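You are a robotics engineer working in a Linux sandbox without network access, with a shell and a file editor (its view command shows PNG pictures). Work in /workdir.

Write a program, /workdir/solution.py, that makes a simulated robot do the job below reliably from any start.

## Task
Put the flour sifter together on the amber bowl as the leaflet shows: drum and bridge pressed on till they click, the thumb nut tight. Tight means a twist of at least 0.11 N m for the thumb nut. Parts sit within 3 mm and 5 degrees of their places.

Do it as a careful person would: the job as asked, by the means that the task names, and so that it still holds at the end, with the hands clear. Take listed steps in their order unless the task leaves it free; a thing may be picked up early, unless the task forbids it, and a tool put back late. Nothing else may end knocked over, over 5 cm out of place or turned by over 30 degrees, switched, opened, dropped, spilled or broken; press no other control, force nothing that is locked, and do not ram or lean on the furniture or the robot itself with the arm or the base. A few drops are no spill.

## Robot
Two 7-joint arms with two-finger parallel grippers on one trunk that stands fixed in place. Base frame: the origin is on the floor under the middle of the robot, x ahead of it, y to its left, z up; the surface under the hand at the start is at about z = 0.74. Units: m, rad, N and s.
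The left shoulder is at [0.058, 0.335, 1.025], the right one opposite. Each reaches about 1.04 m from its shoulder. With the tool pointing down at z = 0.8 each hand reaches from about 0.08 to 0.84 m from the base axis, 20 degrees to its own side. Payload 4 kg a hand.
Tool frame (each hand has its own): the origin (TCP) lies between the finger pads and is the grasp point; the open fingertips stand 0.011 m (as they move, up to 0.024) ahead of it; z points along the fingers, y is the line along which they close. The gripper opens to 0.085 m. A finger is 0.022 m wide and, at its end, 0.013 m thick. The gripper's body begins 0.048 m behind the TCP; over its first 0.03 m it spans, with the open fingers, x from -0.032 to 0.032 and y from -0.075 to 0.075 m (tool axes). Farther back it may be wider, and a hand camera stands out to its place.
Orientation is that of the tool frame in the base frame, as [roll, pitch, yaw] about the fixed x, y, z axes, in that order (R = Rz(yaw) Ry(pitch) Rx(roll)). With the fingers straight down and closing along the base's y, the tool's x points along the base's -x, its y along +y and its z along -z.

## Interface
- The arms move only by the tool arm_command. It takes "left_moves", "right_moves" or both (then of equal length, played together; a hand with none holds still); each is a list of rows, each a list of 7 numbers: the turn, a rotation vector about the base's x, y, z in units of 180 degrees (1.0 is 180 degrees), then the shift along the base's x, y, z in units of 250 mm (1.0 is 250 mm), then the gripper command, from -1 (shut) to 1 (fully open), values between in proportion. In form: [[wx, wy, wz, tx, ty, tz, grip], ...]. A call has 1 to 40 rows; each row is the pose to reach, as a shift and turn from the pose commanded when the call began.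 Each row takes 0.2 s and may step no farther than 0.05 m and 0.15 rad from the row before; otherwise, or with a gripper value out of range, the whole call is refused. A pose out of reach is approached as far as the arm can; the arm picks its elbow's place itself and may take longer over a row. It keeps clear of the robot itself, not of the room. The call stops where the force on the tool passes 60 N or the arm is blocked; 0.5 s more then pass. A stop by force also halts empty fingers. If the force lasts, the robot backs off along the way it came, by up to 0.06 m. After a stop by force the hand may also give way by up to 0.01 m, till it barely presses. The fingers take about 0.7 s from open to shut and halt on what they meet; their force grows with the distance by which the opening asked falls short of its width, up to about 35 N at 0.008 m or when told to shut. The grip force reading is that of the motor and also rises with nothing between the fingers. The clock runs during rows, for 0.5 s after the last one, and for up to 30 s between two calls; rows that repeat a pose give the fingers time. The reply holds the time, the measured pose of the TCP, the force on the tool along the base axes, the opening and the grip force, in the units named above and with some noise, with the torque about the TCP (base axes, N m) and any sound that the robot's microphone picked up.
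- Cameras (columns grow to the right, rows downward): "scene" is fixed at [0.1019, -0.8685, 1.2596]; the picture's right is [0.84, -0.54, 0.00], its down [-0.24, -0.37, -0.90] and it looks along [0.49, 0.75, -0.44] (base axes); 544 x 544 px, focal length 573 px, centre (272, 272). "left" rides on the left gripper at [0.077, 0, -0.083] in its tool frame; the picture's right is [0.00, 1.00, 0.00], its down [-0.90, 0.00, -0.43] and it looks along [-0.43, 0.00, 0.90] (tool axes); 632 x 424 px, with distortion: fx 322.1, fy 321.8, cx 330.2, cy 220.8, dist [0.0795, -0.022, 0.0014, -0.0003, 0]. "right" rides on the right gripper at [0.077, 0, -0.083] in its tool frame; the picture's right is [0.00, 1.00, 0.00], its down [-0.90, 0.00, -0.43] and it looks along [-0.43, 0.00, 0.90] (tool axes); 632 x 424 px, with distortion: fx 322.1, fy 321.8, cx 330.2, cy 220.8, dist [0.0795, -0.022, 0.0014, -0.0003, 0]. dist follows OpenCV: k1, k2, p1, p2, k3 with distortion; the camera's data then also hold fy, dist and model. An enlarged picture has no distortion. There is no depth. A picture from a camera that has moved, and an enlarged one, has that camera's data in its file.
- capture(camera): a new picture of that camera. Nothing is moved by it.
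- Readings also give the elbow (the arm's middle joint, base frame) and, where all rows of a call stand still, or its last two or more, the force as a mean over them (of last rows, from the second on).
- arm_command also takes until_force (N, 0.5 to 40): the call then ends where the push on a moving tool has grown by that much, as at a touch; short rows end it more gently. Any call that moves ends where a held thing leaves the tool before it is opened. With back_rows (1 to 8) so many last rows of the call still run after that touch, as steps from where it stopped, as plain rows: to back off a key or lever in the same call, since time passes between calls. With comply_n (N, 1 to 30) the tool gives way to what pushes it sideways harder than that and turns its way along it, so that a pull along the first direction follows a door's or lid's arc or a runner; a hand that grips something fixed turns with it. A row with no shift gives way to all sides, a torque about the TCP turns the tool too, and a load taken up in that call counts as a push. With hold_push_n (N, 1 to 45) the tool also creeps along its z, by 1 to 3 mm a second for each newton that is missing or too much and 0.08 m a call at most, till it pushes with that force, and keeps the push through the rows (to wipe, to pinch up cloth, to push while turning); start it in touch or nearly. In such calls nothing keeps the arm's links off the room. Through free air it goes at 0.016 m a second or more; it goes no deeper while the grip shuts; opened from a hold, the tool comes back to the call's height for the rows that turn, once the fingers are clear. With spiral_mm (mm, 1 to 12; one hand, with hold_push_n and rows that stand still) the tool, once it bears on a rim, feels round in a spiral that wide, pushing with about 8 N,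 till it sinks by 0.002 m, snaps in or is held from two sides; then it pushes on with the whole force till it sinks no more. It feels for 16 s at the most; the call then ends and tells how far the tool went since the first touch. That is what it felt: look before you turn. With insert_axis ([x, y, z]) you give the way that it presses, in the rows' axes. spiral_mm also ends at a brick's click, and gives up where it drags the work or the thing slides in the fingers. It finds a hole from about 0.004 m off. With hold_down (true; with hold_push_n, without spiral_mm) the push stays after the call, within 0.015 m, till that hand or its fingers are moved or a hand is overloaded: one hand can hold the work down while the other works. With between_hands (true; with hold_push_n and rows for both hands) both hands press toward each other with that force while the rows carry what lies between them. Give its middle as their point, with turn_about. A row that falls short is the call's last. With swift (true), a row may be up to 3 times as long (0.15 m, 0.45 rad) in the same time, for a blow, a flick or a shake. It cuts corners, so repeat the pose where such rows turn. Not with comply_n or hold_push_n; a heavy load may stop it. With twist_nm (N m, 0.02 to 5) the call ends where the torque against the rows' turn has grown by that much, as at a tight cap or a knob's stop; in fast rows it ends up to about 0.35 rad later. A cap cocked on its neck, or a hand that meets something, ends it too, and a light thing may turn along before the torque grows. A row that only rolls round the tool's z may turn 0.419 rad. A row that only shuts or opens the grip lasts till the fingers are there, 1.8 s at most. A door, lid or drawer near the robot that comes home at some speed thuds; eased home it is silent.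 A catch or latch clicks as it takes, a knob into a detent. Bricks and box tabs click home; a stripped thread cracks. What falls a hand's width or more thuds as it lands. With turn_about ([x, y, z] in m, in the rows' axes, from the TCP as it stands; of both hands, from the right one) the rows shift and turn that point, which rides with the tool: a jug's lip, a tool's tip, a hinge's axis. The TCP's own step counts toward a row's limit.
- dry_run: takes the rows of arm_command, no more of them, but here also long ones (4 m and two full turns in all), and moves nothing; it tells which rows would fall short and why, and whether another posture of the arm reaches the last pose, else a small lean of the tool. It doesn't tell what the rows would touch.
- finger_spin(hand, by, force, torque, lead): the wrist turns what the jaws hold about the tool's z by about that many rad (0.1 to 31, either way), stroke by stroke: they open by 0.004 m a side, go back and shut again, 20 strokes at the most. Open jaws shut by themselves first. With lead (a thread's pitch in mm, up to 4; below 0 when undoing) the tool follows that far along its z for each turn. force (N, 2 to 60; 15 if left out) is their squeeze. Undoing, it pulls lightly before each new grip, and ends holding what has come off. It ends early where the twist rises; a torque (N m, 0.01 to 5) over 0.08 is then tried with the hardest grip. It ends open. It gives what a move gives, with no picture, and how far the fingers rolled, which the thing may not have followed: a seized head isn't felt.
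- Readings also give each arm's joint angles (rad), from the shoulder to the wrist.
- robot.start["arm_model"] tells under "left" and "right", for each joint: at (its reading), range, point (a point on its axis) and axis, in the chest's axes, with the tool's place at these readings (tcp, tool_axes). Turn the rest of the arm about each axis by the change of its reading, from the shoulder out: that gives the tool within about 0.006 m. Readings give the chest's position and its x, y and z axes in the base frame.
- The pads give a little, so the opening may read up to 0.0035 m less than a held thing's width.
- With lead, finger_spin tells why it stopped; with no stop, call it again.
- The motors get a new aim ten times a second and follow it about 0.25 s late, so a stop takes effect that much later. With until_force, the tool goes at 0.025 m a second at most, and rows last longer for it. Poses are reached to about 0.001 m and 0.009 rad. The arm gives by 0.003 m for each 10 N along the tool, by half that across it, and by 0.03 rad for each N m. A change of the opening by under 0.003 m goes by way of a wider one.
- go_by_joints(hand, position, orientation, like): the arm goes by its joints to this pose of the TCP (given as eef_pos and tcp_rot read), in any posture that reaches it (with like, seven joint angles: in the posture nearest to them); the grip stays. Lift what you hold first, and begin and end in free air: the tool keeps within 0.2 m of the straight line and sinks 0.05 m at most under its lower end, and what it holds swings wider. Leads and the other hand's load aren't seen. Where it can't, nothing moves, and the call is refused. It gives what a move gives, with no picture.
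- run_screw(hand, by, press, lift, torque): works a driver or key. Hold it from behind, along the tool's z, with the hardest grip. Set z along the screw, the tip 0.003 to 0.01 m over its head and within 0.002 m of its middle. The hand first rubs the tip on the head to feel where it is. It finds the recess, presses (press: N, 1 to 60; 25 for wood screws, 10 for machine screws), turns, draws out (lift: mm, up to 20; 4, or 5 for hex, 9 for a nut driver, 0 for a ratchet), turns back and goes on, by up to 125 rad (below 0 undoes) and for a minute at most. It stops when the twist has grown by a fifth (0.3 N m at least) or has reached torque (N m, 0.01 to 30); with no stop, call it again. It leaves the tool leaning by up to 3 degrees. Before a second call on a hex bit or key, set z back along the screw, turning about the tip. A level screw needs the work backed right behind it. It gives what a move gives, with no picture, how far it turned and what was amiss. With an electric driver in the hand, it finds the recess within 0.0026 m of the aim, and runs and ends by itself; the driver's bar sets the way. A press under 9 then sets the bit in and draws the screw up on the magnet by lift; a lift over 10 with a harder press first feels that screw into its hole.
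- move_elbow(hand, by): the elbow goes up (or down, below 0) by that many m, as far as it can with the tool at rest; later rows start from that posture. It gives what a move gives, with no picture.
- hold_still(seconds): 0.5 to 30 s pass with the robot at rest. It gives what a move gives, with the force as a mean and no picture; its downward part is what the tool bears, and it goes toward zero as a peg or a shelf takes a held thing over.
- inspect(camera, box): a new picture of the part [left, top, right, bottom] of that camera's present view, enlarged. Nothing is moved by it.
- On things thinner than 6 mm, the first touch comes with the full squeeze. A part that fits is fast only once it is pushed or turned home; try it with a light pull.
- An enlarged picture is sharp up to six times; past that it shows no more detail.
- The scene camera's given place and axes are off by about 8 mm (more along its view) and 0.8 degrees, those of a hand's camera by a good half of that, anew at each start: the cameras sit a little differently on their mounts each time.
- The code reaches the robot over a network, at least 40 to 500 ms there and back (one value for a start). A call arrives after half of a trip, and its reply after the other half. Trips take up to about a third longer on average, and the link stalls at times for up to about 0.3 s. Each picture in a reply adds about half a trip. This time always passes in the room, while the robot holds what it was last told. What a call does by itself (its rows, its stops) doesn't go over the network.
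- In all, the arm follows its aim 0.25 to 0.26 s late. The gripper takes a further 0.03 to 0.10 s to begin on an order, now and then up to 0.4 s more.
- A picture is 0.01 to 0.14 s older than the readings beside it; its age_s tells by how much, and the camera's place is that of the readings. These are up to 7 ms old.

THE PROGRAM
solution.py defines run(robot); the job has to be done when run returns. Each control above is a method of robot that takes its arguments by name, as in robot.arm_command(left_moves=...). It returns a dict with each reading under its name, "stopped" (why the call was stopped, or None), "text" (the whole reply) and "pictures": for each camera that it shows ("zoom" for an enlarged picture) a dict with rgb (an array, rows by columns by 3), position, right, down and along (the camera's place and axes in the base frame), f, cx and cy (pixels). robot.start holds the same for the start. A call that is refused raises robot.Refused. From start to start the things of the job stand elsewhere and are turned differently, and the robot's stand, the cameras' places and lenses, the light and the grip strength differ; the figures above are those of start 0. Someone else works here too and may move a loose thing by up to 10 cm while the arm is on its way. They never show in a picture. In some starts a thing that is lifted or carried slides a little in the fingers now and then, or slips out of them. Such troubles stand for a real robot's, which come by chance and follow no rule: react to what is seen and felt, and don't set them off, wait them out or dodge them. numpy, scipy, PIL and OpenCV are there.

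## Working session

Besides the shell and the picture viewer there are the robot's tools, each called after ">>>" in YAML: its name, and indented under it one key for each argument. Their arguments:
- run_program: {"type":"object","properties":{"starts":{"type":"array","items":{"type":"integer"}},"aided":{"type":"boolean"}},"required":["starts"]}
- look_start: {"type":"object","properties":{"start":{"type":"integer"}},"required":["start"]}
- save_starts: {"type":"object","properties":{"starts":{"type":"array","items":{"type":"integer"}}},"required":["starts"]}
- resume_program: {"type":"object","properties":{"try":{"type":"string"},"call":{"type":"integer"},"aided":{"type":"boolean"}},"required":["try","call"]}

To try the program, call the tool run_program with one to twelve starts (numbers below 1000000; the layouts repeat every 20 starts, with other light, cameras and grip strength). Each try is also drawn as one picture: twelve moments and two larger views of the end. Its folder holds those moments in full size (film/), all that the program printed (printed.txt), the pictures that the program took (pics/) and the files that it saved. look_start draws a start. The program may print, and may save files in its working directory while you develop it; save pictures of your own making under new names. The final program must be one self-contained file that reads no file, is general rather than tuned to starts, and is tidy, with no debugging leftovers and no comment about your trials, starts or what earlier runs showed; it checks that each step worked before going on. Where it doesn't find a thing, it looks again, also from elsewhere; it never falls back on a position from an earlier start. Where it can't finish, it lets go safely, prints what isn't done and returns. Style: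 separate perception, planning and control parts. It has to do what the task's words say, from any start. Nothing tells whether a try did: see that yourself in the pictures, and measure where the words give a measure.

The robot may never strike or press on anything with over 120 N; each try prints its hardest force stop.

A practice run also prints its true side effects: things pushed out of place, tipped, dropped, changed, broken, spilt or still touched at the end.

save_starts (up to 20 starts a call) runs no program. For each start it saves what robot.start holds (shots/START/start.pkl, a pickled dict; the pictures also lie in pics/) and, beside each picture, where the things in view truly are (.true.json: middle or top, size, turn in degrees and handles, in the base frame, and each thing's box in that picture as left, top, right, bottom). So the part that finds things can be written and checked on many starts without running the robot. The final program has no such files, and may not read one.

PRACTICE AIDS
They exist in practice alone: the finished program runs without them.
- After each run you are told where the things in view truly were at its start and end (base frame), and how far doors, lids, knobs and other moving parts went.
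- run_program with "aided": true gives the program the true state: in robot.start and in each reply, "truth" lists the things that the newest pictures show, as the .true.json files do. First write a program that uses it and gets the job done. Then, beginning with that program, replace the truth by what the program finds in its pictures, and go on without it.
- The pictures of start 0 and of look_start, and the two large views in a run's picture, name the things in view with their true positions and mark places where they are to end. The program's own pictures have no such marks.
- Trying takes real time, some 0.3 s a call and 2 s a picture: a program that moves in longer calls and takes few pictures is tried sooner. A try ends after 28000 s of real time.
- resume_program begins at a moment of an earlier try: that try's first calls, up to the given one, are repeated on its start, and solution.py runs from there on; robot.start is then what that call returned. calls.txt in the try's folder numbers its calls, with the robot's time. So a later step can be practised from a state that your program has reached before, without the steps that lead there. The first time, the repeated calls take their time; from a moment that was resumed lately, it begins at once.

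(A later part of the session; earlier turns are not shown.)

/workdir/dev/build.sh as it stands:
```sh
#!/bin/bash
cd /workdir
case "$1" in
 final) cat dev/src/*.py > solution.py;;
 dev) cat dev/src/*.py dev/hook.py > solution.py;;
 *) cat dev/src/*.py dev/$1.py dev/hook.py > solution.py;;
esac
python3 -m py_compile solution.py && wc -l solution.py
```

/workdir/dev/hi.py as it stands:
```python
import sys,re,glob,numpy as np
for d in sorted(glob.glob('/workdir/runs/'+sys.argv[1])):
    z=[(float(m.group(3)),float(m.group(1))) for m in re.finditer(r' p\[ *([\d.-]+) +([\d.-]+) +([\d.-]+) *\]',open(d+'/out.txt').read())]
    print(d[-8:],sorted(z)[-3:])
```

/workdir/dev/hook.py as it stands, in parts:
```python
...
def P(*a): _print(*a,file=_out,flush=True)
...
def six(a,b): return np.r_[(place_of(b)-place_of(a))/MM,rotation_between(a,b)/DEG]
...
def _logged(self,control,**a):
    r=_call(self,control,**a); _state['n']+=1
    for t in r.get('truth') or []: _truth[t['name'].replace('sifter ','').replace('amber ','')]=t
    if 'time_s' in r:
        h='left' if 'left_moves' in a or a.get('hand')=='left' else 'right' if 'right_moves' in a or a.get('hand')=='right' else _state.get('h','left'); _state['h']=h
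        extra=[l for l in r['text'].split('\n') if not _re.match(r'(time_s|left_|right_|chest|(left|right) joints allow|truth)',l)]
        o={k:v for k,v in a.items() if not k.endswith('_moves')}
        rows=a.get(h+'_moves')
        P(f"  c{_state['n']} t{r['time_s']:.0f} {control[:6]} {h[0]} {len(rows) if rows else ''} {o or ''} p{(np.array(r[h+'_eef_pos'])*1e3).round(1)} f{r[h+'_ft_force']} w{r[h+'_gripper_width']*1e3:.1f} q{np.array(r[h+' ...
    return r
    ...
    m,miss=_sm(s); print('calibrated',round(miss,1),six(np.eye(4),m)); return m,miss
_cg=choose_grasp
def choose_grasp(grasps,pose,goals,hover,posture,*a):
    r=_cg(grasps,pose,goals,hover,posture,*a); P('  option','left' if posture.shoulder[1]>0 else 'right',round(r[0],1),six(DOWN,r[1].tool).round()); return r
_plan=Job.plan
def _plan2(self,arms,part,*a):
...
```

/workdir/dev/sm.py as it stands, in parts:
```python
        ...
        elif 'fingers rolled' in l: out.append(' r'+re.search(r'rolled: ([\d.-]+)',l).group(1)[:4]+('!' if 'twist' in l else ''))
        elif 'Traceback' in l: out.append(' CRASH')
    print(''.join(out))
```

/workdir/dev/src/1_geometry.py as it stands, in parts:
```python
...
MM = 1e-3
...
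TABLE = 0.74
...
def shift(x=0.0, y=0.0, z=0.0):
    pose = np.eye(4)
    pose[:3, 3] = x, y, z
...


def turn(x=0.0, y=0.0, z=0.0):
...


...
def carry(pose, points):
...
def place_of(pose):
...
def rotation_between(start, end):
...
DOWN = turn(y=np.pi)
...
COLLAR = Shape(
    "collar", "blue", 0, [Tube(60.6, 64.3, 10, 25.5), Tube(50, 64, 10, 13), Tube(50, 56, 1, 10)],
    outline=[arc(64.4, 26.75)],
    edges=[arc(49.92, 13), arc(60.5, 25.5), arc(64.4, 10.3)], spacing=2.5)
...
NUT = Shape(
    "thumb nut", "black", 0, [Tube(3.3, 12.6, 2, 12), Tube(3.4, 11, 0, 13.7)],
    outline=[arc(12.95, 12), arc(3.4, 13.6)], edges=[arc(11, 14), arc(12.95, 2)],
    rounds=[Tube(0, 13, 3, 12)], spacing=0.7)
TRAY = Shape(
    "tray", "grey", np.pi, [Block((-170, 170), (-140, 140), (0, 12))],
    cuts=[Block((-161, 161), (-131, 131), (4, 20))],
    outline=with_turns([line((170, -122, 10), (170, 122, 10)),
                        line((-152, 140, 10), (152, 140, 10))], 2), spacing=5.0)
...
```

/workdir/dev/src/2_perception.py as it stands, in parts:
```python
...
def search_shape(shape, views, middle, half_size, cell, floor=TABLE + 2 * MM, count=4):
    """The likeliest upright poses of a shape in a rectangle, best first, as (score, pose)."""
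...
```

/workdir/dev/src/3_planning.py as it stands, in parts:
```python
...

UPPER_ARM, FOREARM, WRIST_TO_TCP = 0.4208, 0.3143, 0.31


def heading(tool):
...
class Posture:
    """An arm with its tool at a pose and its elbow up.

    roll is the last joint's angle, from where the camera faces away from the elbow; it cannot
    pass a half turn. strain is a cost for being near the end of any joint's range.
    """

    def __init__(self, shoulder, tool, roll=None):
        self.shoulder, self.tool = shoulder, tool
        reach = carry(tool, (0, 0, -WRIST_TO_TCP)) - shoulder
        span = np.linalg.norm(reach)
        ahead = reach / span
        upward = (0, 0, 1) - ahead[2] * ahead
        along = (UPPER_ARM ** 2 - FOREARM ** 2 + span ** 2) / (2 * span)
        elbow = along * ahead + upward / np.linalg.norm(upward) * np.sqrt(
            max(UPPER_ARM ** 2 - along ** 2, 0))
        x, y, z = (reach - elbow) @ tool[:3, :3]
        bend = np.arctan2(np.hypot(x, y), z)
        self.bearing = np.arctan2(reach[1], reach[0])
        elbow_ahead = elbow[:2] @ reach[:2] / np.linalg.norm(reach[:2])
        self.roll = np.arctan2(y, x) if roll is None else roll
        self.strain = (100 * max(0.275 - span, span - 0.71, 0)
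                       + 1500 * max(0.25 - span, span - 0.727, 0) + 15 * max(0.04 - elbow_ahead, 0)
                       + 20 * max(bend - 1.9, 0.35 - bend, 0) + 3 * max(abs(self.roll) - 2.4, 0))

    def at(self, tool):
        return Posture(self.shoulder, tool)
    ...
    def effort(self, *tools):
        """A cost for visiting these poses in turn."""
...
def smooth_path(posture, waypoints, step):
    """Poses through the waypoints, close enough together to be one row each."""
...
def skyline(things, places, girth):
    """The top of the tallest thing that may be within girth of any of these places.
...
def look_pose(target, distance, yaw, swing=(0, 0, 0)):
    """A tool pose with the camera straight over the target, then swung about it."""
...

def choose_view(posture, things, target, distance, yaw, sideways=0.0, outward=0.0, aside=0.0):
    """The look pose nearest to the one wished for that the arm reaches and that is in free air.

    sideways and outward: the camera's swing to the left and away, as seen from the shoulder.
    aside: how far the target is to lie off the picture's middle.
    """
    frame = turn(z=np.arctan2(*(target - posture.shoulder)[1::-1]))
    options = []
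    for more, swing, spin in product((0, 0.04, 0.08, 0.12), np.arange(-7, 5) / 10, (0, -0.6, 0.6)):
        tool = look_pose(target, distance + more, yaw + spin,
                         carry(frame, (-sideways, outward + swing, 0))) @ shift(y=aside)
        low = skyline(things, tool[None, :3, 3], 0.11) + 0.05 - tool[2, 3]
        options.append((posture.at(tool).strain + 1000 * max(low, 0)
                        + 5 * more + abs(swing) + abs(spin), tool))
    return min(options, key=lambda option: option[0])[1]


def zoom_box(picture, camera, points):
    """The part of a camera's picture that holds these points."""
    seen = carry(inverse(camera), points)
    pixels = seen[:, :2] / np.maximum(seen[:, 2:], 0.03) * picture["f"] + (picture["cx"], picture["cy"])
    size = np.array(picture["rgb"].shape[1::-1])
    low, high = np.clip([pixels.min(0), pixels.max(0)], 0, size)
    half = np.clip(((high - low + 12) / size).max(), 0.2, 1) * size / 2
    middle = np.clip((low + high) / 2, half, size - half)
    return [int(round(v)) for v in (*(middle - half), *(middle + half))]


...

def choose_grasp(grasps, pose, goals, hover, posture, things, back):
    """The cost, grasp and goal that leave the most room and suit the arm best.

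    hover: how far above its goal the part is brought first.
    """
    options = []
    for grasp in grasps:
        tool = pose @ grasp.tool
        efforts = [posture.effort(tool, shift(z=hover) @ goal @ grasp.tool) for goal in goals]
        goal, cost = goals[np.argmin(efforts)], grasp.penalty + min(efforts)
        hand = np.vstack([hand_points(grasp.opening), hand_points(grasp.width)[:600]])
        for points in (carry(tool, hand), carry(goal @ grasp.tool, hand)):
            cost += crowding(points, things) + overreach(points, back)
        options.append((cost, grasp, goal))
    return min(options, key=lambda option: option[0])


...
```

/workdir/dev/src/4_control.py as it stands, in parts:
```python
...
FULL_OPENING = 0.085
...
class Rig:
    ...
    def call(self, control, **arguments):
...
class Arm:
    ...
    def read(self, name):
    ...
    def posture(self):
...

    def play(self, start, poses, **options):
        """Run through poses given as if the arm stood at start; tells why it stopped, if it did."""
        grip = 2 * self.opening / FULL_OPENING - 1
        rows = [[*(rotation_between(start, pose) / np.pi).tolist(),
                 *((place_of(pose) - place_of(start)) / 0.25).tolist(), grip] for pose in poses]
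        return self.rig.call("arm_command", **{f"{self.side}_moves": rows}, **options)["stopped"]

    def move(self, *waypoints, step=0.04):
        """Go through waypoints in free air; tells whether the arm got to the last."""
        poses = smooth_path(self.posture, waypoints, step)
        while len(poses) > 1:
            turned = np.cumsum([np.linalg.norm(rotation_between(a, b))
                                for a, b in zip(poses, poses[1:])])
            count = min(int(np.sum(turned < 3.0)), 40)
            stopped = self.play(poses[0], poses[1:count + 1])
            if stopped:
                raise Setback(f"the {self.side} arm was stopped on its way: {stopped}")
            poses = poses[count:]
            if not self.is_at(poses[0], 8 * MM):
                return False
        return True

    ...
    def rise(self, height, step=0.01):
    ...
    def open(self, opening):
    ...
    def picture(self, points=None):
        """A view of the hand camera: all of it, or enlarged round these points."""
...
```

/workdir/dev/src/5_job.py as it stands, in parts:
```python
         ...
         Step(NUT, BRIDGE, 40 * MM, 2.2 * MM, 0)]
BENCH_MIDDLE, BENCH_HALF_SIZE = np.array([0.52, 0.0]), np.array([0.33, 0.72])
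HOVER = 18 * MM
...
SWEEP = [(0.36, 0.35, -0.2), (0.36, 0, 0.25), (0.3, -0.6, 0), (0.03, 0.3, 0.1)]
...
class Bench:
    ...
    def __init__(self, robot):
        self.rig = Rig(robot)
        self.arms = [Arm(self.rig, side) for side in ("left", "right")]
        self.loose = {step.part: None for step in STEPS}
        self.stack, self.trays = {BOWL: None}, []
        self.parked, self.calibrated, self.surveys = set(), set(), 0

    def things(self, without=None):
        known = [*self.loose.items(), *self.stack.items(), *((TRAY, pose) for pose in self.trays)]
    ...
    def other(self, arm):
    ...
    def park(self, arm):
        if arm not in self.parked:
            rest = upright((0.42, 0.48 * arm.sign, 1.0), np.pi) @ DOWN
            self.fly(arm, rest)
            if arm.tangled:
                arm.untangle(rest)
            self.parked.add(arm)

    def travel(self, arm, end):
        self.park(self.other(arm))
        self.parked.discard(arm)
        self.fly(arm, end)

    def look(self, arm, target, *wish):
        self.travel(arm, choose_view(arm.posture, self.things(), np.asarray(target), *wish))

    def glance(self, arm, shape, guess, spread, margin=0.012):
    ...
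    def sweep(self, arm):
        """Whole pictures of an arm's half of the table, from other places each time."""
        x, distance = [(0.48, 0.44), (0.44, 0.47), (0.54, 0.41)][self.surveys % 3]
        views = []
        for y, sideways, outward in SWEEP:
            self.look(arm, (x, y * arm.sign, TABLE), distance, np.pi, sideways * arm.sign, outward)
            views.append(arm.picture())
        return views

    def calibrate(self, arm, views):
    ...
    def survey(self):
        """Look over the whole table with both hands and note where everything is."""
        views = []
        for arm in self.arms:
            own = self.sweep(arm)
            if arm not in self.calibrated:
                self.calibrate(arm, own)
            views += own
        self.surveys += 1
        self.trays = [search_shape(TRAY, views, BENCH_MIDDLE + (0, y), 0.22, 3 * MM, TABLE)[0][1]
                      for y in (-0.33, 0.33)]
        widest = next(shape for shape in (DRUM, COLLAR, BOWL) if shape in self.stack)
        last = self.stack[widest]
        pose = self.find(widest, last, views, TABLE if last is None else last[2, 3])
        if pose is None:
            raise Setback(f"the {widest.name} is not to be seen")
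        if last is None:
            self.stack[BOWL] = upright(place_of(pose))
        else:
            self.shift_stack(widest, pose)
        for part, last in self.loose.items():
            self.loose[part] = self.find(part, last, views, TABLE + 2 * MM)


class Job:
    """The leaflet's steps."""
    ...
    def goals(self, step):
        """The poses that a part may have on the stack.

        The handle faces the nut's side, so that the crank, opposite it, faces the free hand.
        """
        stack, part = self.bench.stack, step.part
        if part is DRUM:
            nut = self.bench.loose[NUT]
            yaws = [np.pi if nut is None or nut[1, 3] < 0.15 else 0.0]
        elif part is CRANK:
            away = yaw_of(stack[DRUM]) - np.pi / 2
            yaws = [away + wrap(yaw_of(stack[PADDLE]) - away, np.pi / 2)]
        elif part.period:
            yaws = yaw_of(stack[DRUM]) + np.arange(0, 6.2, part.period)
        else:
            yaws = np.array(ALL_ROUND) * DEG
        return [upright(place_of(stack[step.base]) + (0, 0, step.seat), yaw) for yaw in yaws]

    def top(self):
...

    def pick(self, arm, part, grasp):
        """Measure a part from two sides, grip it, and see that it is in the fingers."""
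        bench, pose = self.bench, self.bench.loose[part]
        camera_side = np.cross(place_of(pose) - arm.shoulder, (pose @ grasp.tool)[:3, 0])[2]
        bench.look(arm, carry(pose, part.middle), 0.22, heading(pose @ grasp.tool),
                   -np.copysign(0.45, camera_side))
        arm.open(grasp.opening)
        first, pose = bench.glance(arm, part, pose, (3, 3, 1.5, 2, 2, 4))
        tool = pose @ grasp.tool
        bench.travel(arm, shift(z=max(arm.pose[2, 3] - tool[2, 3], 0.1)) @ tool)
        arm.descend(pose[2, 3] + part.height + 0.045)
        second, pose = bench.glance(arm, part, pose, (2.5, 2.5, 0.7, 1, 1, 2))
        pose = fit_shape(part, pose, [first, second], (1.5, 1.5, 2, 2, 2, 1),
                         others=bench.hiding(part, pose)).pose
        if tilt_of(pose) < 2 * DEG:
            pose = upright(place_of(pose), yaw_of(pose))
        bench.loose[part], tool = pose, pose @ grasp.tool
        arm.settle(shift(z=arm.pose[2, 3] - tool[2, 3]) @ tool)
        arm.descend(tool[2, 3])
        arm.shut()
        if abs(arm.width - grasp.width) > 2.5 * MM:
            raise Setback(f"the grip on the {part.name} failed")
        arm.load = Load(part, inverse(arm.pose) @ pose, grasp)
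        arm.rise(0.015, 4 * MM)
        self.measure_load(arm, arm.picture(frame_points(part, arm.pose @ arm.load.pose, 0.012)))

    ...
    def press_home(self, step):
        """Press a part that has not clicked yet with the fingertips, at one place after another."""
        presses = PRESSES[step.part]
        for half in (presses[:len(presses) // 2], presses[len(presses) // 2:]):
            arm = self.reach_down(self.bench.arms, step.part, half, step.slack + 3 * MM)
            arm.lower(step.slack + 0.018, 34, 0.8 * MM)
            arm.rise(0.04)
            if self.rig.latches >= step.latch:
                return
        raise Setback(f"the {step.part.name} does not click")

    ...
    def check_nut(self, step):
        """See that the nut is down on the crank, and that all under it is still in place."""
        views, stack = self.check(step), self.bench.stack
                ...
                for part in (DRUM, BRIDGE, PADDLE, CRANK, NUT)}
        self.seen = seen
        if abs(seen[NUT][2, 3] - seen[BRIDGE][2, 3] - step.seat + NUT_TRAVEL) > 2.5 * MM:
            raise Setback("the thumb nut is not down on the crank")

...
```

```bash
cd /workdir/dev; python3 - <<'E'
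def sub(s,a,b):
    assert a in s, a[:60]
    return s.replace(a,b)
p='src/3_planning.py'; s=open(p).read()
s=sub(s,"0.4208, 0.3143, 0.31\n","0.4208, 0.3143, 0.31\nHEADROOM = 1.36  # for the wrist, under the shelf on the wall\n")
s=sub(s,'''pass a half turn. strain is a cost for being near the end of any joint's range.''','''pass a half turn. strain is a cost for being near the end of any joint's range, or near the
    trunk, the other arm or the shelf.''')
s=sub(s,"        reach = carry(tool, (0, 0, -WRIST_TO_TCP)) - shoulder\n","        wrist = carry(tool, (0, 0, -WRIST_TO_TCP))\n        reach = wrist - shoulder\n")
s=sub(s,"3 * max(abs(self.roll) - 2.4, 0))","""3 * max(abs(self.roll) - 2.4, 0)
                       + 30 * max(0.22 - wrist[0], -np.sign(shoulder[1]) * wrist[1] - 0.2, 0)
                       + 300 * max(wrist[2] - HEADROOM, 0))""")
a=s.index("def choose_view"); b=s.index("def zoom_box")
s=s[:a]+'''def rank_views(posture, things, target, distance, yaw, sideways=0.0, outward=0.0, aside=0.0):
    """Look poses like the one wished for, first those that suit the arm and are in free air.

    sideways and outward: the camera's swing to the left and away, as seen from the shoulder.
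    aside: how far the target is to lie off the picture's middle.
    """
    frame = turn(z=np.arctan2(*(target - posture.shoulder)[1::-1]))
    options = []
    for more, swing, spin, less in product(np.arange(-2, 5) * 0.03, np.arange(-7, 5) / 10,
                                           (0, -0.6, 0.6), (0, 0.6)):
        tool = look_pose(target, distance + more, yaw + spin,
                         carry(frame, ((less - 1) * sideways, outward + swing, 0))) @ shift(y=aside)
        low = skyline(things, tool[None, :3, 3], 0.11) + 0.05 - tool[2, 3]
        options.append((posture.at(tool).strain + 1000 * max(low, 0)
                        + 5 * abs(more) + abs(swing) + abs(spin) + less, tool))
    return [tool for _, tool in sorted(options, key=lambda option: option[0])]


'''+s[b:]
s=sub(s,'''def choose_grasp(grasps, pose, goals, hover, posture, things, back):
    """The cost, grasp and goal that leave the most room and suit the arm best.
''','''def rate_grasps(grasps, pose, goals, hover, posture, things, back):
    """Each grasp with its best goal, and a cost for lack of room and for the arm's effort.
''')
s=sub(s,'''        options.append((cost, grasp, goal))
    return min(options, key=lambda option: option[0])''','''        options.append((cost, grasp, goal))
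    return options''')
open(p,'w').write(s)

p='src/4_control.py'; s=open(p).read()
a=s.index("    def play("); b=s.index("    def move(")
s=s[:a]+'''    def rows(self, start, poses):
        """The argument of a command that leads from start through these poses."""
        rows, last = [], np.zeros(3)
        for pose in poses:
            short = rotation_between(start, pose) / np.pi
            long = short * (1 - 2 / max(np.linalg.norm(short), 1e-9))
            last = min(short, long, key=lambda vector: np.linalg.norm(vector - last))
            rows.append([*last.tolist(), *((place_of(pose) - place_of(start)) / 0.25).tolist(),
                         2 * self.opening / FULL_OPENING - 1])
        return {f"{self.side}_moves": rows}

    def play(self, start, poses, **options):
        """Run through poses given as if the arm stood at start; tells why it stopped, if it did."""
        return self.rig.call("arm_command", **self.rows(start, poses), **options)["stopped"]

    def reaches(self, *waypoints):
        """Whether the arm could go through these waypoints; it does not move."""
        start, *poses = smooth_path(self.posture, waypoints, 0.04)
        rows = self.rows(start, poses[::-(len(poses) // 30 + 1)][::-1])
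        try:
            return "short" not in self.rig.call("dry_run", **rows)["text"]
        except Setback:
            return False

'''+s[b:]
open(p,'w').write(s)

p='src/5_job.py'; s=open(p).read()
s=sub(s,'''        self.parked, self.calibrated, self.surveys = set(), set(), 0
''','''        self.parked, self.calibrated, self.surveys = set(), set(), 0
        self.depth = BENCH_MIDDLE[0]  # x of the trays' middle
''')
s=sub(s,"(0.42, 0.48 * arm.sign, 1.0)","(0.37, 0.56 * arm.sign, 1.0)")
s=sub(s,'''        self.travel(arm, choose_view(arm.posture, self.things(), np.asarray(target), *wish))
''','''        self.park(self.other(arm))
        tools = rank_views(arm.posture, self.things(), np.asarray(target), *wish)
        self.travel(arm, next(filter(arm.reaches, (tools[k * k] for k in range(9))), tools[0]))
''')
s=sub(s,'''        x, distance = [(0.48, 0.44), (0.44, 0.47), (0.54, 0.41)][self.surveys % 3]
        views = []
        for y, sideways, outward in SWEEP:
            self.look(arm, (x, y * arm.sign, TABLE), distance, np.pi, sideways * arm.sign, outward)
            views.append(arm.picture())
        return views
''','''        x, views = self.depth + (0.02, -0.03, 0.06)[self.surveys % 3], []
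        for y, sideways, outward in SWEEP:
            self.look(arm, (x, y * arm.sign, TABLE), 0.42, np.pi, sideways * arm.sign, outward)
            views.append(arm.picture())
        return views

    def find_tray(self, arm, views):
        return search_shape(TRAY, views, BENCH_MIDDLE + (0, 0.33 * arm.sign), 0.2, 3 * MM, TABLE)[0][1]
''')
s=sub(s,'''            own = self.sweep(arm)
''','''            own = self.sweep(arm)
            if not self.calibrated and abs((depth := self.find_tray(arm, own)[0, 3]) - self.depth) > 0.03:
                self.depth = depth
                own += self.sweep(arm)
''')
s=sub(s,'''        self.trays = [search_shape(TRAY, views, BENCH_MIDDLE + (0, y), 0.22, 3 * MM, TABLE)[0][1]
                      for y in (-0.33, 0.33)]
''','''        self.trays = [self.find_tray(arm, views) for arm in self.arms]
''')
s=sub(s,"BENCH_MIDDLE, BENCH_HALF_SIZE = np.array([0.52, 0.0]), np.array([0.33, 0.72])","BENCH_MIDDLE, BENCH_HALF_SIZE = np.array([0.5, 0.0]), np.array([0.35, 0.72])")
s=sub(s,'''        The handle faces the nut's side, so that the crank, opposite it, faces the free hand.
''','''        The handle faces the nearer arm, which is to turn the nut; the crank, opposite the handle,
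        then faces the free hand.
''')
s=sub(s,'''            nut = self.bench.loose[NUT]
            yaws = [np.pi if nut is None or nut[1, 3] < 0.15 else 0.0]
''','''            yaws = [np.pi if stack[COLLAR][1, 3] < 0.025 else 0.0]
''')
a=s.index("        options = []\n        for arm in arms:"); b=s.index("    def pick(")
s=s[:a]+'''        above = shift(z=self.top() + HOVER - goals[0][2, 3])
        options = sorted(((cost + 5 * np.linalg.norm(arm.shoulder - place_of(pose)), arm, grasp, goal)
                          for arm in arms for cost, grasp, goal in rate_grasps(
                              grasps, pose, goals, above[2, 3], arm.posture, things, back)),
                         key=lambda option: option[0])
        for _, arm, grasp, goal in options[:12]:
            bench.park(bench.other(arm))
            if arm.reaches(pose @ grasp.tool, above @ goal @ grasp.tool):
                return arm, grasp, goal
        return options[0][1:]

'''+s[b:]
s=sub(s,'''                arm.rise(0.04)

    def attempt''','''                arm.rise(np.clip(1.0 - arm.pose[2, 3], 0, 0.05))

    def attempt''')
s=sub(s,"        self.seen = seen\n","")
open(p,'w').write(s)

p='hook.py'; s=open(p).read()
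a=s.index("_cg=choose_grasp"); b=s.index("_plan=Job.plan")
s=s[:a]+'''_cg=rate_grasps
def rate_grasps(grasps,pose,goals,hover,posture,*a):
    o=_cg(grasps,pose,goals,hover,posture,*a); r=min(o,key=lambda x:x[0]); P('  option','left' if posture.shoulder[1]>0 else 'right',round(r[0],1),six(DOWN,r[1].tool).round()); return o
'''+s[b:]
s=sub(s,"    if 'time_s' in r:\n","    if control=='dry_run' and 'short' in r['text']: P('   DRY',r['text'][:200])\n    if 'time_s' in r:\n")
open(p,'w').write(s)
s=open('sm.py').read()
s=sub(s,"        elif 'Traceback'","        elif 'DRY' in l: out.append('~')\n        elif 'out of reach' in l: out.append(' SHORT')\n        elif 'leant' in l or 'blocked' in l: out.append(' LEANT')\n        elif 'Traceback'")
open('sm.py','w').write(s)
E
./build.sh dev
```

```text
1553 solution.py
```

>>> run_program:
  starts: [109,115,105,107]
  aided: true

```text
start 109: the program ran to its end; ended at 756 s after 313 calls; force stops 0; side effects: none; picture: runs/026_start109/film.png
truly, at the start (base frame, m): amber bowl middle [0.454, 0.103, 0.77], turned 141.0 degrees; sifter collar middle [0.296, 0.352, 0.757], turned 45.0 degrees; mesh disc middle [0.479, 0.45, 0.754], turned 11.0 degrees; sifter paddle middle [0.464, -0.179, 0.79], turned 89.0 degrees; sifter crank middle [0.484, -0.279, 0.762], turned 3.0 degrees; sifter drum middle [0.301, -0.242, 0.775], turned 17.0 degrees; sifter bridge middle [0.327, 0.508, 0.755], turned 11.0 degrees; thumb nut middle [0.307, 0.053, 0.747], turned 57.0 degrees; mesh tray middle [0.408, 0.433, 0.746], turned -90.0 degrees; drum tray middle [0.399, -0.204, 0.746], turned -87.0 degrees; sifter leaflet middle [0.693, 0.134, 0.873], turned -89.0 degrees
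truly, at the end (base frame, m): amber bowl middle [0.455, 0.104, 0.77], turned 140.0 degrees; sifter collar middle [0.456, 0.103, 0.803], turned 44.0 degrees; mesh disc middle [0.457, 0.104, 0.813], turned 11.0 degrees; sifter paddle middle [0.456, 0.103, 0.853], turned 88.0 degrees; sifter crank middle [0.455, 0.077, 0.894], turned -91.0 degrees; sifter drum middle [0.456, 0.122, 0.837], turned -1.0 degrees; sifter bridge middle [0.456, 0.103, 0.865], turned -1.0 degrees; thumb nut middle [0.456, 0.103, 0.895], turned 57.0 degrees; mesh tray middle [0.408, 0.433, 0.746], turned -90.0 degrees; drum tray middle [0.399, -0.204, 0.746], turned -87.0 degrees

start 115: the program ran to its end; ended at 858 s after 318 calls; force stops 0; side effects: none; picture: runs/026_start115/film.png
truly, at the start (base frame, m): amber bowl middle [0.515, 0.143, 0.77], turned 62.0 degrees; sifter collar middle [0.331, 0.347, 0.757], turned 122.0 degrees; mesh disc middle [0.532, 0.314, 0.754], turned 84.0 degrees; sifter paddle middle [0.551, -0.254, 0.79], turned -163.0 degrees; sifter crank middle [0.436, -0.408, 0.758], turned 5.0 degrees; sifter drum middle [0.373, -0.197, 0.775], turned -179.0 degrees; sifter bridge middle [0.485, 0.512, 0.756], turned -27.0 degrees; thumb nut middle [0.533, 0.023, 0.747], turned 19.0 degrees; mesh tray middle [0.442, 0.391, 0.746], turned -90.0 degrees; drum tray middle [0.451, -0.221, 0.746], turned -89.0 degrees; sifter leaflet middle [0.742, 0.06, 0.873], turned -90.0 degrees
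truly, at the end (base frame, m): amber bowl middle [0.515, 0.143, 0.77], turned 62.0 degrees; sifter collar middle [0.516, 0.142, 0.803], turned 122.0 degrees; mesh disc middle [0.517, 0.143, 0.813], turned 83.0 degrees; sifter paddle middle [0.516, 0.142, 0.853], turned 177.0 degrees; sifter crank middle [0.515, 0.115, 0.894], turned -93.0 degrees; sifter drum middle [0.517, 0.161, 0.837], turned 0.0 degrees; sifter bridge middle [0.516, 0.142, 0.865], turned 0.0 degrees; thumb nut middle [0.516, 0.141, 0.895], turned 21.0 degrees; mesh tray middle [0.442, 0.391, 0.746], turned -90.0 degrees; drum tray middle [0.451, -0.221, 0.746], turned -89.0 degrees

start 105: the program ran to its end; ended at 954 s after 357 calls; force stops 0; side effects: none; picture: runs/026_start105/film.png
truly, at the start (base frame, m): amber bowl middle [0.467, -0.011, 0.77], turned 177.0 degrees; sifter collar middle [0.346, 0.218, 0.757], turned -141.0 degrees; mesh disc middle [0.53, 0.228, 0.754], turned -87.0 degrees; sifter paddle middle [0.523, -0.301, 0.79], turned 22.0 degrees; sifter crank middle [0.34, -0.415, 0.762], turned 12.0 degrees; sifter drum middle [0.375, -0.306, 0.775], turned 179.0 degrees; sifter bridge middle [0.436, 0.406, 0.757], turned -22.0 degrees; thumb nut middle [0.298, -0.139, 0.747], turned -141.0 degrees; mesh tray middle [0.451, 0.264, 0.746], turned -87.0 degrees; drum tray middle [0.452, -0.333, 0.746], turned -91.0 degrees; sifter leaflet middle [0.744, -0.033, 0.873], turned -89.0 degrees
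truly, at the end (base frame, m): amber bowl middle [0.466, -0.011, 0.77], turned 177.0 degrees; sifter collar middle [0.465, -0.011, 0.803], turned -140.0 degrees; mesh disc middle [0.465, -0.011, 0.813], turned -88.0 degrees; sifter paddle middle [0.466, -0.011, 0.853], turned -3.0 degrees; sifter crank middle [0.467, 0.016, 0.894], turned 87.0 degrees; sifter drum middle [0.465, -0.03, 0.837], turned 180.0 degrees; sifter bridge middle [0.465, -0.011, 0.865], turned 0.0 degrees; thumb nut middle [0.466, -0.01, 0.895], turned -139.0 degrees; drum tray middle [0.452, -0.333, 0.746], turned -91.0 degrees; mesh tray middle [0.451, 0.264, 0.746], turned -87.0 degrees
Setback: the thumb nut is not where it was.

start 107: the program ran to its end; ended at 772 s after 305 calls; force stops 0; side effects: none; picture: runs/026_start107/film.png
truly, at the start (base frame, m): amber bowl middle [0.512, 0.109, 0.77], turned -27.0 degrees; sifter collar middle [0.425, 0.422, 0.757], turned -9.0 degrees; mesh disc middle [0.573, 0.368, 0.754], turned -92.0 degrees; sifter paddle middle [0.6, -0.172, 0.79], turned -67.0 degrees; sifter crank middle [0.531, -0.334, 0.762], turned 162.0 degrees; sifter drum middle [0.42, -0.192, 0.775], turned 176.0 degrees; sifter bridge middle [0.446, 0.552, 0.757], turned -31.0 degrees; thumb nut middle [0.456, -0.026, 0.747], turned 94.0 degrees; mesh tray middle [0.496, 0.41, 0.746], turned -92.0 degrees; drum tray middle [0.496, -0.223, 0.746], turned -94.0 degrees
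truly, at the end (base frame, m): amber bowl middle [0.512, 0.108, 0.77], turned -28.0 degrees; sifter collar middle [0.513, 0.108, 0.803], turned -11.0 degrees; mesh disc middle [0.514, 0.108, 0.813], turned -93.0 degrees; sifter paddle middle [0.513, 0.108, 0.853], turned -92.0 degrees; sifter crank middle [0.511, 0.081, 0.894], turned -92.0 degrees; sifter drum middle [0.513, 0.127, 0.837], turned -1.0 degrees; sifter bridge middle [0.513, 0.108, 0.865], turned -1.0 degrees; thumb nut middle [0.513, 0.107, 0.895], turned 91.0 degrees; mesh tray middle [0.496, 0.41, 0.746], turned -92.0 degrees; drum tray middle [0.496, -0.223, 0.746], turned -94.0 degrees
```

```bash
cd /workdir/dev; python3 sm.py '026*'; python3 hi.py '026*'
```

```text
== 026_start105 cal0.5 cal0.5 |coll-l |mesh-l |drum-r <snap> |padd-r |brid-l <snap> |cran-r c0.0/0.8/7.2 |thum-l [Setback: the thumb nut is not where it was.] |thum-r |thum-r r15.3 r15.7 r7.97! c0.0/-5.7/0.6 cr-pa 0 cr-dr -3 tilts [0, 0, 0, 1, 4, 0, 0, 1] [Done:]
== 026_start107~~~~~~~ cal1.3 cal1.0 |coll-l |mesh-l |drum-r <snap> |padd-r |brid-l <snap> |cran-r c0.0/1.2/8.7 |thum-r |thum-l r16.5 r15.7 r6.63! c0.0/-5.7/0.8 cr-pa 0 cr-dr -1 tilts [0, 0, 0, 1, 4, 0, 0, 1] [Done:]
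== 026_start109 cal0.6 cal0.7 |coll-l |mesh-l |drum-r <snap> |padd-r |brid-l <snap> |cran-r c0.0/0.8/3.4 |thum-l |thum-l r16.2 r15.7 r6.61! c0.0/-5.9/0.7 cr-pa 1 cr-dr 0 tilts [0, 0, 0, 1, 4, 0, 0, 1] [Done:]
== 026_start115 cal0.4 cal0.6 |coll-l |mesh-l |drum-r <snap> |padd-r |brid-l <snap> |cran-r c0.0/1.5/8.0 |thum-r |thum-l r16.5 r15.7 r5.72! c0.0/-6.6/1.1 cr-pa 0 cr-dr -3 tilts [0, 0, 0, 1, 4, 0, 0, 1] [Done:]
start105 [(1052.2, 461.3), (1052.5, 456.7), (1055.2, 506.7)]
start107 [(1050.8, 428.5), (1051.1, 554.6), (1052.8, 550.9)]
start109 [(1051.3, 467.0), (1051.7, 553.8), (1055.3, 465.0)]
start115 [(1052.9, 490.2), (1054.5, 425.2), (1060.9, 362.8)]
```

>>> run_program:
  starts: [208,210,211,212,213,214,217,218,219]
  aided: true

```text
start 208: the program ran to its end; ended at 944 s after 309 calls; force stops 0; side effects: none; picture: runs/027_start208/film.png
truly, at the start (base frame, m): amber bowl middle [0.388, 0.148, 0.77], turned 76.0 degrees; sifter collar middle [0.38, 0.377, 0.757], turned -89.0 degrees; mesh disc middle [0.547, 0.405, 0.754], turned 6.0 degrees; sifter paddle middle [0.565, 0.029, 0.786], turned -172.0 degrees; sifter crank middle [0.526, -0.298, 0.762], turned 161.0 degrees; sifter drum middle [0.319, -0.193, 0.775], turned 82.0 degrees; sifter bridge middle [0.367, 0.537, 0.757], turned 86.0 degrees; thumb nut middle [0.386, -0.297, 0.751], turned -31.0 degrees; mesh tray middle [0.457, 0.418, 0.746], turned -89.0 degrees; drum tray middle [0.442, -0.201, 0.746], turned -90.0 degrees
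truly, at the end (base frame, m): amber bowl middle [0.388, 0.149, 0.77], turned 76.0 degrees; sifter collar middle [0.39, 0.148, 0.803], turned -86.0 degrees; mesh disc middle [0.39, 0.148, 0.813], turned 15.0 degrees; sifter paddle middle [0.389, 0.148, 0.853], turned 177.0 degrees; sifter crank middle [0.388, 0.121, 0.894], turned -93.0 degrees; sifter drum middle [0.389, 0.167, 0.837], turned 1.0 degrees; sifter bridge middle [0.39, 0.148, 0.865], turned -179.0 degrees; thumb nut middle [0.389, 0.147, 0.895], turned -32.0 degrees; mesh tray middle [0.457, 0.418, 0.746], turned -89.0 degrees; drum tray middle [0.442, -0.201, 0.746], turned -90.0 degrees

start 210: the program ran to its end; ended at 983 s after 353 calls; force stops 0; side effects: none; picture: runs/027_start210/film.png
truly, at the start (base frame, m): amber bowl middle [0.36, 0.087, 0.77], turned 59.0 degrees; sifter collar middle [0.28, 0.438, 0.757], turned -88.0 degrees; mesh disc middle [0.479, 0.422, 0.754], turned 134.0 degrees; sifter paddle middle [0.457, -0.183, 0.79], turned 87.0 degrees; sifter crank middle [0.346, -0.367, 0.758], turned 167.0 degrees; sifter drum middle [0.33, -0.159, 0.775], turned 179.0 degrees; sifter bridge middle [0.483, 0.215, 0.751], turned 176.0 degrees; thumb nut middle [0.501, -0.377, 0.747], turned -18.0 degrees; drum tray middle [0.407, -0.187, 0.746], turned -91.0 degrees; mesh tray middle [0.389, 0.419, 0.746], turned -91.0 degrees; sifter leaflet middle [0.695, 0.092, 0.873], turned -91.0 degrees
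truly, at the end (base frame, m): amber bowl middle [0.36, 0.087, 0.77], turned 59.0 degrees; sifter collar middle [0.361, 0.087, 0.803], turned -87.0 degrees; mesh disc middle [0.361, 0.087, 0.813], turned 138.0 degrees; sifter paddle middle [0.361, 0.086, 0.853], turned 88.0 degrees; sifter crank middle [0.359, 0.06, 0.894], turned -92.0 degrees; sifter drum middle [0.36, 0.106, 0.837], turned 2.0 degrees; sifter bridge middle [0.361, 0.087, 0.865], turned -178.0 degrees; thumb nut middle [0.36, 0.086, 0.895], turned -17.0 degrees; mesh tray middle [0.389, 0.419, 0.746], turned -91.0 degrees
Setback: the drum did not stay still for the left camera.

start 211: the program did not end by itself; ended at 364 s after 204 calls; force stops 0; side effects: none; picture: runs/027_start211/film.png
truly, at the start (base frame, m): amber bowl middle [0.576, -0.087, 0.77], turned 143.0 degrees; sifter collar middle [0.439, 0.273, 0.757], turned 74.0 degrees; mesh disc middle [0.636, 0.182, 0.754], turned 95.0 degrees; sifter paddle middle [0.642, -0.337, 0.79], turned -89.0 degrees; sifter crank middle [0.621, -0.524, 0.762], turned 178.0 degrees; sifter drum middle [0.48, -0.415, 0.775], turned 8.0 degrees; sifter bridge middle [0.627, 0.344, 0.755], turned -17.0 degrees; thumb nut middle [0.625, -0.439, 0.751], turned -86.0 degrees; drum tray middle [0.542, -0.395, 0.746], turned -92.0 degrees; mesh tray middle [0.544, 0.24, 0.746], turned -91.0 degrees; sifter leaflet middle [0.836, -0.065, 0.873], turned -90.0 degrees
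truly, at the end (base frame, m): amber bowl middle [0.576, -0.087, 0.77], turned 143.0 degrees; sifter collar middle [0.576, -0.087, 0.803], turned 60.0 degrees; mesh disc middle [0.576, -0.087, 0.813], turned 95.0 degrees; sifter paddle middle [0.568, -0.351, 0.79], turned -90.0 degrees; sifter crank middle [0.621, -0.524, 0.762], turned 178.0 degrees; sifter drum middle [0.576, -0.106, 0.837], turned 180.0 degrees; sifter bridge middle [0.627, 0.344, 0.755], turned -17.0 degrees; thumb nut middle [0.625, -0.439, 0.751], turned -86.0 degrees; sifter leaflet middle [0.836, -0.065, 0.873], turned -90.0 degrees; drum tray middle [0.542, -0.395, 0.746], turned -92.0 degrees; mesh tray middle [0.544, 0.24, 0.746], turned -91.0 degrees
Setback: the paddle is not where it was.

start 212: the program did not end by itself; ended at 381 s after 297 calls; force stops 0; side effects: none; picture: runs/027_start212/film.png
truly, at the start (base frame, m): amber bowl middle [0.365, -0.001, 0.77], turned 96.0 degrees; sifter collar middle [0.56, 0.028, 0.753], turned -91.0 degrees; mesh disc middle [0.399, 0.192, 0.754], turned 57.0 degrees; sifter paddle middle [0.35, -0.142, 0.786], turned -99.0 degrees; sifter crank middle [0.522, -0.105, 0.758], turned 104.0 degrees; sifter drum middle [0.347, -0.319, 0.775], turned 104.0 degrees; sifter bridge middle [0.6, 0.242, 0.756], turned -175.0 degrees; thumb nut middle [0.602, -0.552, 0.747], turned 180.0 degrees; mesh tray middle [0.46, 0.265, 0.746], turned -90.0 degrees; sifter leaflet middle [0.742, -0.04, 0.873], turned -90.0 degrees; drum tray middle [0.46, -0.345, 0.746], turned -90.0 degrees
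truly, at the end (base frame, m): amber bowl middle [0.365, -0.001, 0.77], turned 96.0 degrees; sifter collar middle [0.56, 0.028, 0.753], turned -91.0 degrees; mesh disc middle [0.399, 0.192, 0.754], turned 57.0 degrees; sifter paddle middle [0.35, -0.142, 0.786], turned -99.0 degrees; sifter crank middle [0.522, -0.105, 0.758], turned 104.0 degrees; sifter drum middle [0.347, -0.319, 0.775], turned 104.0 degrees; sifter bridge middle [0.6, 0.242, 0.756], turned -175.0 degrees; thumb nut middle [0.602, -0.552, 0.747], turned 180.0 degrees; drum tray middle [0.46, -0.345, 0.746], turned -90.0 degrees; mesh tray middle [0.46, 0.265, 0.746], turned -90.0 degrees
Setback: the collar did not stay still for the right camera.
Setback: the collar did not stay still for the right camera.
Setback: the collar did not stay still for the right camera.
Setback: the collar did not stay still for the right camera.
Setback: the collar did not stay still for the right camera.

start 213: the program ran to its end; ended at 1305 s after 370 calls; force stops 0; side effects: none; picture: runs/027_start213/film.png
truly, at the start (base frame, m): amber bowl middle [0.589, 0.014, 0.77], turned 98.0 degrees; sifter collar middle [0.413, 0.244, 0.757], turned -89.0 degrees; mesh disc middle [0.585, 0.228, 0.754], turned -15.0 degrees; sifter paddle middle [0.59, -0.365, 0.79], turned 29.0 degrees; sifter crank middle [0.4, -0.103, 0.758], turned -139.0 degrees; sifter drum middle [0.433, -0.242, 0.775], turned 174.0 degrees; sifter bridge middle [0.519, 0.494, 0.751], turned -13.0 degrees; thumb nut middle [0.632, -0.501, 0.747], turned 158.0 degrees; mesh tray middle [0.491, 0.285, 0.746], turned -89.0 degrees; drum tray middle [0.51, -0.295, 0.746], turned -90.0 degrees; sifter leaflet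 middle [0.792, 0.01, 0.873], turned -90.0 degrees
truly, at the end (base frame, m): amber bowl middle [0.588, 0.014, 0.77], turned 98.0 degrees; sifter collar middle [0.587, 0.014, 0.803], turned -90.0 degrees; mesh disc middle [0.587, 0.014, 0.813], turned -13.0 degrees; sifter paddle middle [0.587, 0.014, 0.853], turned -2.0 degrees; sifter crank middle [0.588, 0.041, 0.894], turned 88.0 degrees; sifter drum middle [0.588, -0.005, 0.837], turned -178.0 degrees; sifter bridge middle [0.587, 0.014, 0.865], turned 2.0 degrees; thumb nut middle [0.587, 0.015, 0.895], turned 169.0 degrees; drum tray middle [0.51, -0.295, 0.746], turned -90.0 degrees; mesh tray middle [0.491, 0.285, 0.746], turned -89.0 degrees
Setback: the collar is not where it was.
Setback: the mesh disc is not in the fingers as it was.

start 214: the program ran to its end; ended at 1016 s after 350 calls; force stops 0; side effects: none; picture: runs/027_start214/film.png
truly, at the start (base frame, m): amber bowl middle [0.454, 0.078, 0.77], turned -15.0 degrees; sifter collar middle [0.409, 0.368, 0.757], turned -6.0 degrees; mesh disc middle [0.598, 0.353, 0.754], turned -173.0 degrees; sifter paddle middle [0.579, -0.101, 0.79], turned 19.0 degrees; sifter crank middle [0.539, -0.274, 0.762], turned -25.0 degrees; sifter drum middle [0.418, -0.151, 0.775], turned 179.0 degrees; sifter bridge middle [0.525, 0.232, 0.751], turned 8.0 degrees; thumb nut middle [0.548, -0.369, 0.747], turned -151.0 degrees; mesh tray middle [0.497, 0.416, 0.746], turned -91.0 degrees; drum tray middle [0.496, -0.179, 0.746], turned -91.0 degrees; sifter leaflet middle [0.794, 0.117, 0.873], turned -91.0 degrees
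truly, at the end (base frame, m): amber bowl middle [0.454, 0.078, 0.77], turned -15.0 degrees; sifter collar middle [0.455, 0.078, 0.803], turned -6.0 degrees; mesh disc middle [0.456, 0.079, 0.813], turned -170.0 degrees; sifter paddle middle [0.455, 0.078, 0.853], turned -1.0 degrees; sifter crank middle [0.454, 0.051, 0.894], turned -91.0 degrees; sifter drum middle [0.455, 0.097, 0.837], turned 0.0 degrees; sifter bridge middle [0.455, 0.078, 0.865], turned 1.0 degrees; thumb nut middle [0.455, 0.077, 0.895], turned -151.0 degrees; mesh tray middle [0.497, 0.416, 0.746], turned -91.0 degrees
Setback: the collar is not where it was.

start 217: the simulator could not run this start; take another

start 218: the simulator could not run this start; take another

start 219: the program ran to its end; ended at 891 s after 306 calls; force stops 0; side effects: none; picture: runs/027_start219/film.png
truly, at the start (base frame, m): amber bowl middle [0.455, -0.108, 0.77], turned 89.0 degrees; sifter collar middle [0.443, 0.194, 0.757], turned 30.0 degrees; mesh disc middle [0.631, 0.194, 0.754], turned -88.0 degrees; sifter paddle middle [0.631, -0.372, 0.79], turned -18.0 degrees; sifter crank middle [0.702, -0.185, 0.758], turned 79.0 degrees; sifter drum middle [0.466, -0.409, 0.775], turned -20.0 degrees; sifter bridge middle [0.62, 0.309, 0.755], turned 161.0 degrees; thumb nut middle [0.548, -0.597, 0.747], turned 30.0 degrees; mesh tray middle [0.551, 0.232, 0.746], turned -88.0 degrees; drum tray middle [0.56, -0.395, 0.746], turned -90.0 degrees; sifter leaflet middle [0.842, -0.09, 0.873], turned -90.0 degrees
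truly, at the end (base frame, m): amber bowl middle [0.455, -0.108, 0.77], turned 89.0 degrees; sifter collar middle [0.454, -0.107, 0.803], turned 29.0 degrees; mesh disc middle [0.453, -0.108, 0.813], turned -88.0 degrees; sifter paddle middle [0.454, -0.107, 0.853], turned -3.0 degrees; sifter crank middle [0.456, -0.08, 0.894], turned 87.0 degrees; sifter drum middle [0.454, -0.126, 0.837], turned 180.0 degrees; sifter bridge middle [0.454, -0.107, 0.865], turned -180.0 degrees; thumb nut middle [0.454, -0.106, 0.895], turned 26.0 degrees; drum tray middle [0.56, -0.395, 0.746], turned -90.0 degrees
```

```bash
cd /workdir/dev; python3 sm.py '027*'
```

```text
== 027_start208 cal1.8 cal0.7 |coll-l |mesh-l |drum-r <snap> |padd-l |brid-l <snap>~~~~~ |cran-r i2.1/1.4/4.1 c0.0/1.8/8.9 |thum-r |thum-l r17.1 r15.7 r5.74! c0.0/-5.8/1.1 cr-pa 0 cr-dr -4 tilts [0, 0, 0, 1, 4, 0, 0, 1] [Done:]
== 027_start210 cal8.0 [Setback: the drum did not stay still for the left camera.] cal0.6 cal1.0 |coll-l |mesh-l |drum-r <snap> |padd-r |brid-l <snap> |cran-r c0.0/1.5/9.4 |thum-r |thum-l r17.2 r15.7 r5.72! c0.0/-6.2/1.5 cr-pa 0 cr-dr -4 tilts [0, 0, 0, 1, 4, 0, 0, 1] [Done:]
== 027_start211 cal0.5 cal0.8 |coll-l |mesh-l |drum-r <snap> |padd-r [Setback: the paddle is not where it was.]
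== 027_start212 cal1.1 cal13.3 [Setback: the collar did not stay still for the right camera.] cal16.1 [Setback: the collar did not stay still for the right camera.] cal16.7 [Setback: the collar did not stay still for the right camera.] cal16.2 [Setback: the collar did not stay still for the right camera.] cal16.0 [Setback: the collar did not stay still for the right camera.]
== 027_start213 cal0.5 cal0.8 |coll-l [Setback: the collar is not where it was.] |coll-l |mesh-l [Setback: the mesh disc is not in the fingers as it was.] |mesh-l |drum-r <snap> |padd-r |brid-l <snap> |cran-r c0.0/1.7/5.7 |thum-r |thum-r r13.4 r15.7 r9.77! c0.0/-5.2/0.3 cr-pa 0 cr-dr -4 tilts [0, 0, 0, 1, 4, 0, 0, 1] [Done:]
== 027_start214 cal1.3 cal1.0 |coll-l [Setback: the collar is not where it was.] |coll-l |mesh-l |drum-r <snap> |padd-r |brid-l i1.8/1.9/1.3 <snap> |cran-r c0.0/1.6/9.1 |thum-r |thum-l r16.7 r15.7 r5.72! c0.0/-5.8/0.7 cr-pa 0 cr-dr -1 tilts [0, 0, 0, 1, 4, 0, 0, 1] [Done:]
== 027_start217 cal0.5 cal0.7 |coll-l |mesh-r |drum-r s1.1/9.3/0.4 <snap> |padd-r |brid-l <snap> |cran-r [Setback: the crank is not where it was.] |cran-r c0.0/0.2/2.6 |thum-r
== 027_start218 cal0.6 cal0.7 |coll-l |mesh-l |drum-r <snap> |padd-r |brid-l <snap> |cran-r c0.0/1.4/4.9 |thum-r
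== 027_start219 cal0.5 cal0.7 |coll-l |mesh-l |drum-r i1.1/6.2/2.7 <snap> |padd-r |brid-l <snap> |cran-r c0.0/0.5/3.6 |thum-r |thum-r r15.1 r15.7 r7.97! c0.0/-5.9/0.6 cr-pa 0 cr-dr -3 tilts [0, 0, 0, 1, 4, 0, 0, 1] [Done:]
```

```bash
cd /workdir/runs; for s in 211 212 217 218; do echo "== $s"; ls 027_start$s | tr '\n' ' '; tail -n 3 027_start$s/printed.txt | cut -c1-300; tail -n 3 027_start$s/out.txt | cut -c1-200; done; free -m; df -h /workdir | tail -1; du -sh /workdir/runs; ls -l --time-style=full-iso 027_start*/out.txt | awk '{print $7,$9}'
```

```text
== 211
calls.txt film film.png out.txt pics printed.txt solution.py Setback: the paddle is not where it was.
    fit#100 paddle v[47, 48, 49, 50, 51, 52, 53, 54] at[ 643.1 -341.4  743.7] yaw7.0 tilt1.6 d[ 0.8 -4.5  0.9  0.4  1.3  5.6] sup0.12 col0.93
    fit#101 paddle v[47, 48, 49, 50, 51, 52, 53, 54] at[ 568.  -351.1  742.8] yaw89.9 tilt0.4 d[-0.   0.9  0.8  0.2  0.3  0.7] sup0.83 col0.77
    fit#102 paddle v[47, 48, 49, 50, 51, 52, 53, 54] at[488.4 377.  741.4] yaw89.2 tilt1.1 d[ 0.4  1.  -0.6 -1.1 -0.  -0. ] sup0.37 col0.71
== 212
calls.txt film film.png out.txt pics printed.txt solution.py Setback: the collar did not stay still for the right camera.
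Setback: the collar did not stay still for the right camera.
Setback: the collar did not stay still for the right camera.
  c292 t375 arm_co l 8  p[ 514.2   87.6 1053.2] f[-0.5, -0.1, -0.8] w85.1 q[ 0.6  0.4  0.4  1.4 -0.3  1.3 -0.3] 
  c294 t379 arm_co l 14  p[370.6 559.8 998.7] f[1.1, -1.0, -0.1] w85.1 q[-0.1  0.3  0.7  1.8 -0.2  1.2  0.8] 
  c296 t381 arm_co r 5  p[ 425.2 -468.8 1037. ] f[-0.7, -1.3, -0.1] w85.4 q[-0.1  0.2  0.8  1.9 -0.7  1.3  1. ] 
== 217
out.txt pics printed.txt solution.py Setback: the crank is not where it was.
  c307 t804 arm_co r 6  p[ 401.2 -465.9  872.6] f[-0.3, 0.5, 0.1] w37.7 q[ 0.2  0.5  0.8  2.1 -0.5  0.8  0.6] 
  c308 t810 arm_co r 24 {'until_force': 4} p[ 399.9 -466.1  803.1] f[-1.6, -0.7, -0.1] w37.7 q[ 0.1  0.6  0.7  2.1 -0.7  0.6  0.8] 
    fit#139 thumb nut v[75] at[ 402.5 -466.2  744.8] yaw0.0 tilt0.1 d[-0.3 -0.2  0.1 -0.   0.3 -0. ] sup0.72 col0.87
== 218
out.txt pics printed.txt solution.py   c256 t526 arm_co r 5  p[524.6  37.6 971.8] f[0.5, -0.4, -0.3] w37.7 q[ 0.4  0.8 -0.5  1.   0.4  1.4  0.4] 
  c258 t530 arm_co r 4  p[ 481.3   30.7 1024.1] f[0.4, -0.5, 0.1] w37.7 q[ 0.5  0.5 -0.5  1.4  0.5  1.1  0.2] 
  c261 t535 arm_co r 8  p[ 541.4  -44.4 1006.2] f[0.7, -0.5, 0.7] w37.7 q[-0.2  0.8 -0.8  1.3 -0.1  1.1  0.9] 
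               total        used        free      shared  buff/cache   available
Mem:            3987         368        3491          13         347        3618
Swap:              0           0           0
/dev/vda        252G  3.1G   79G   4% /
1.6G	/workdir/runs
15:01:05.202462805 027_start208/out.txt
15:01:14.134463113 027_start210/out.txt
14:35:11.382409254 027_start211/out.txt
14:29:23.222397255 027_start212/out.txt
15:09:41.534480600 027_start213/out.txt
15:01:08.822462930 027_start214/out.txt
14:53:04.674446244 027_start217/out.txt
14:39:50.218418864 027_start218/out.txt
15:01:11.614463026 027_start219/out.txt
```

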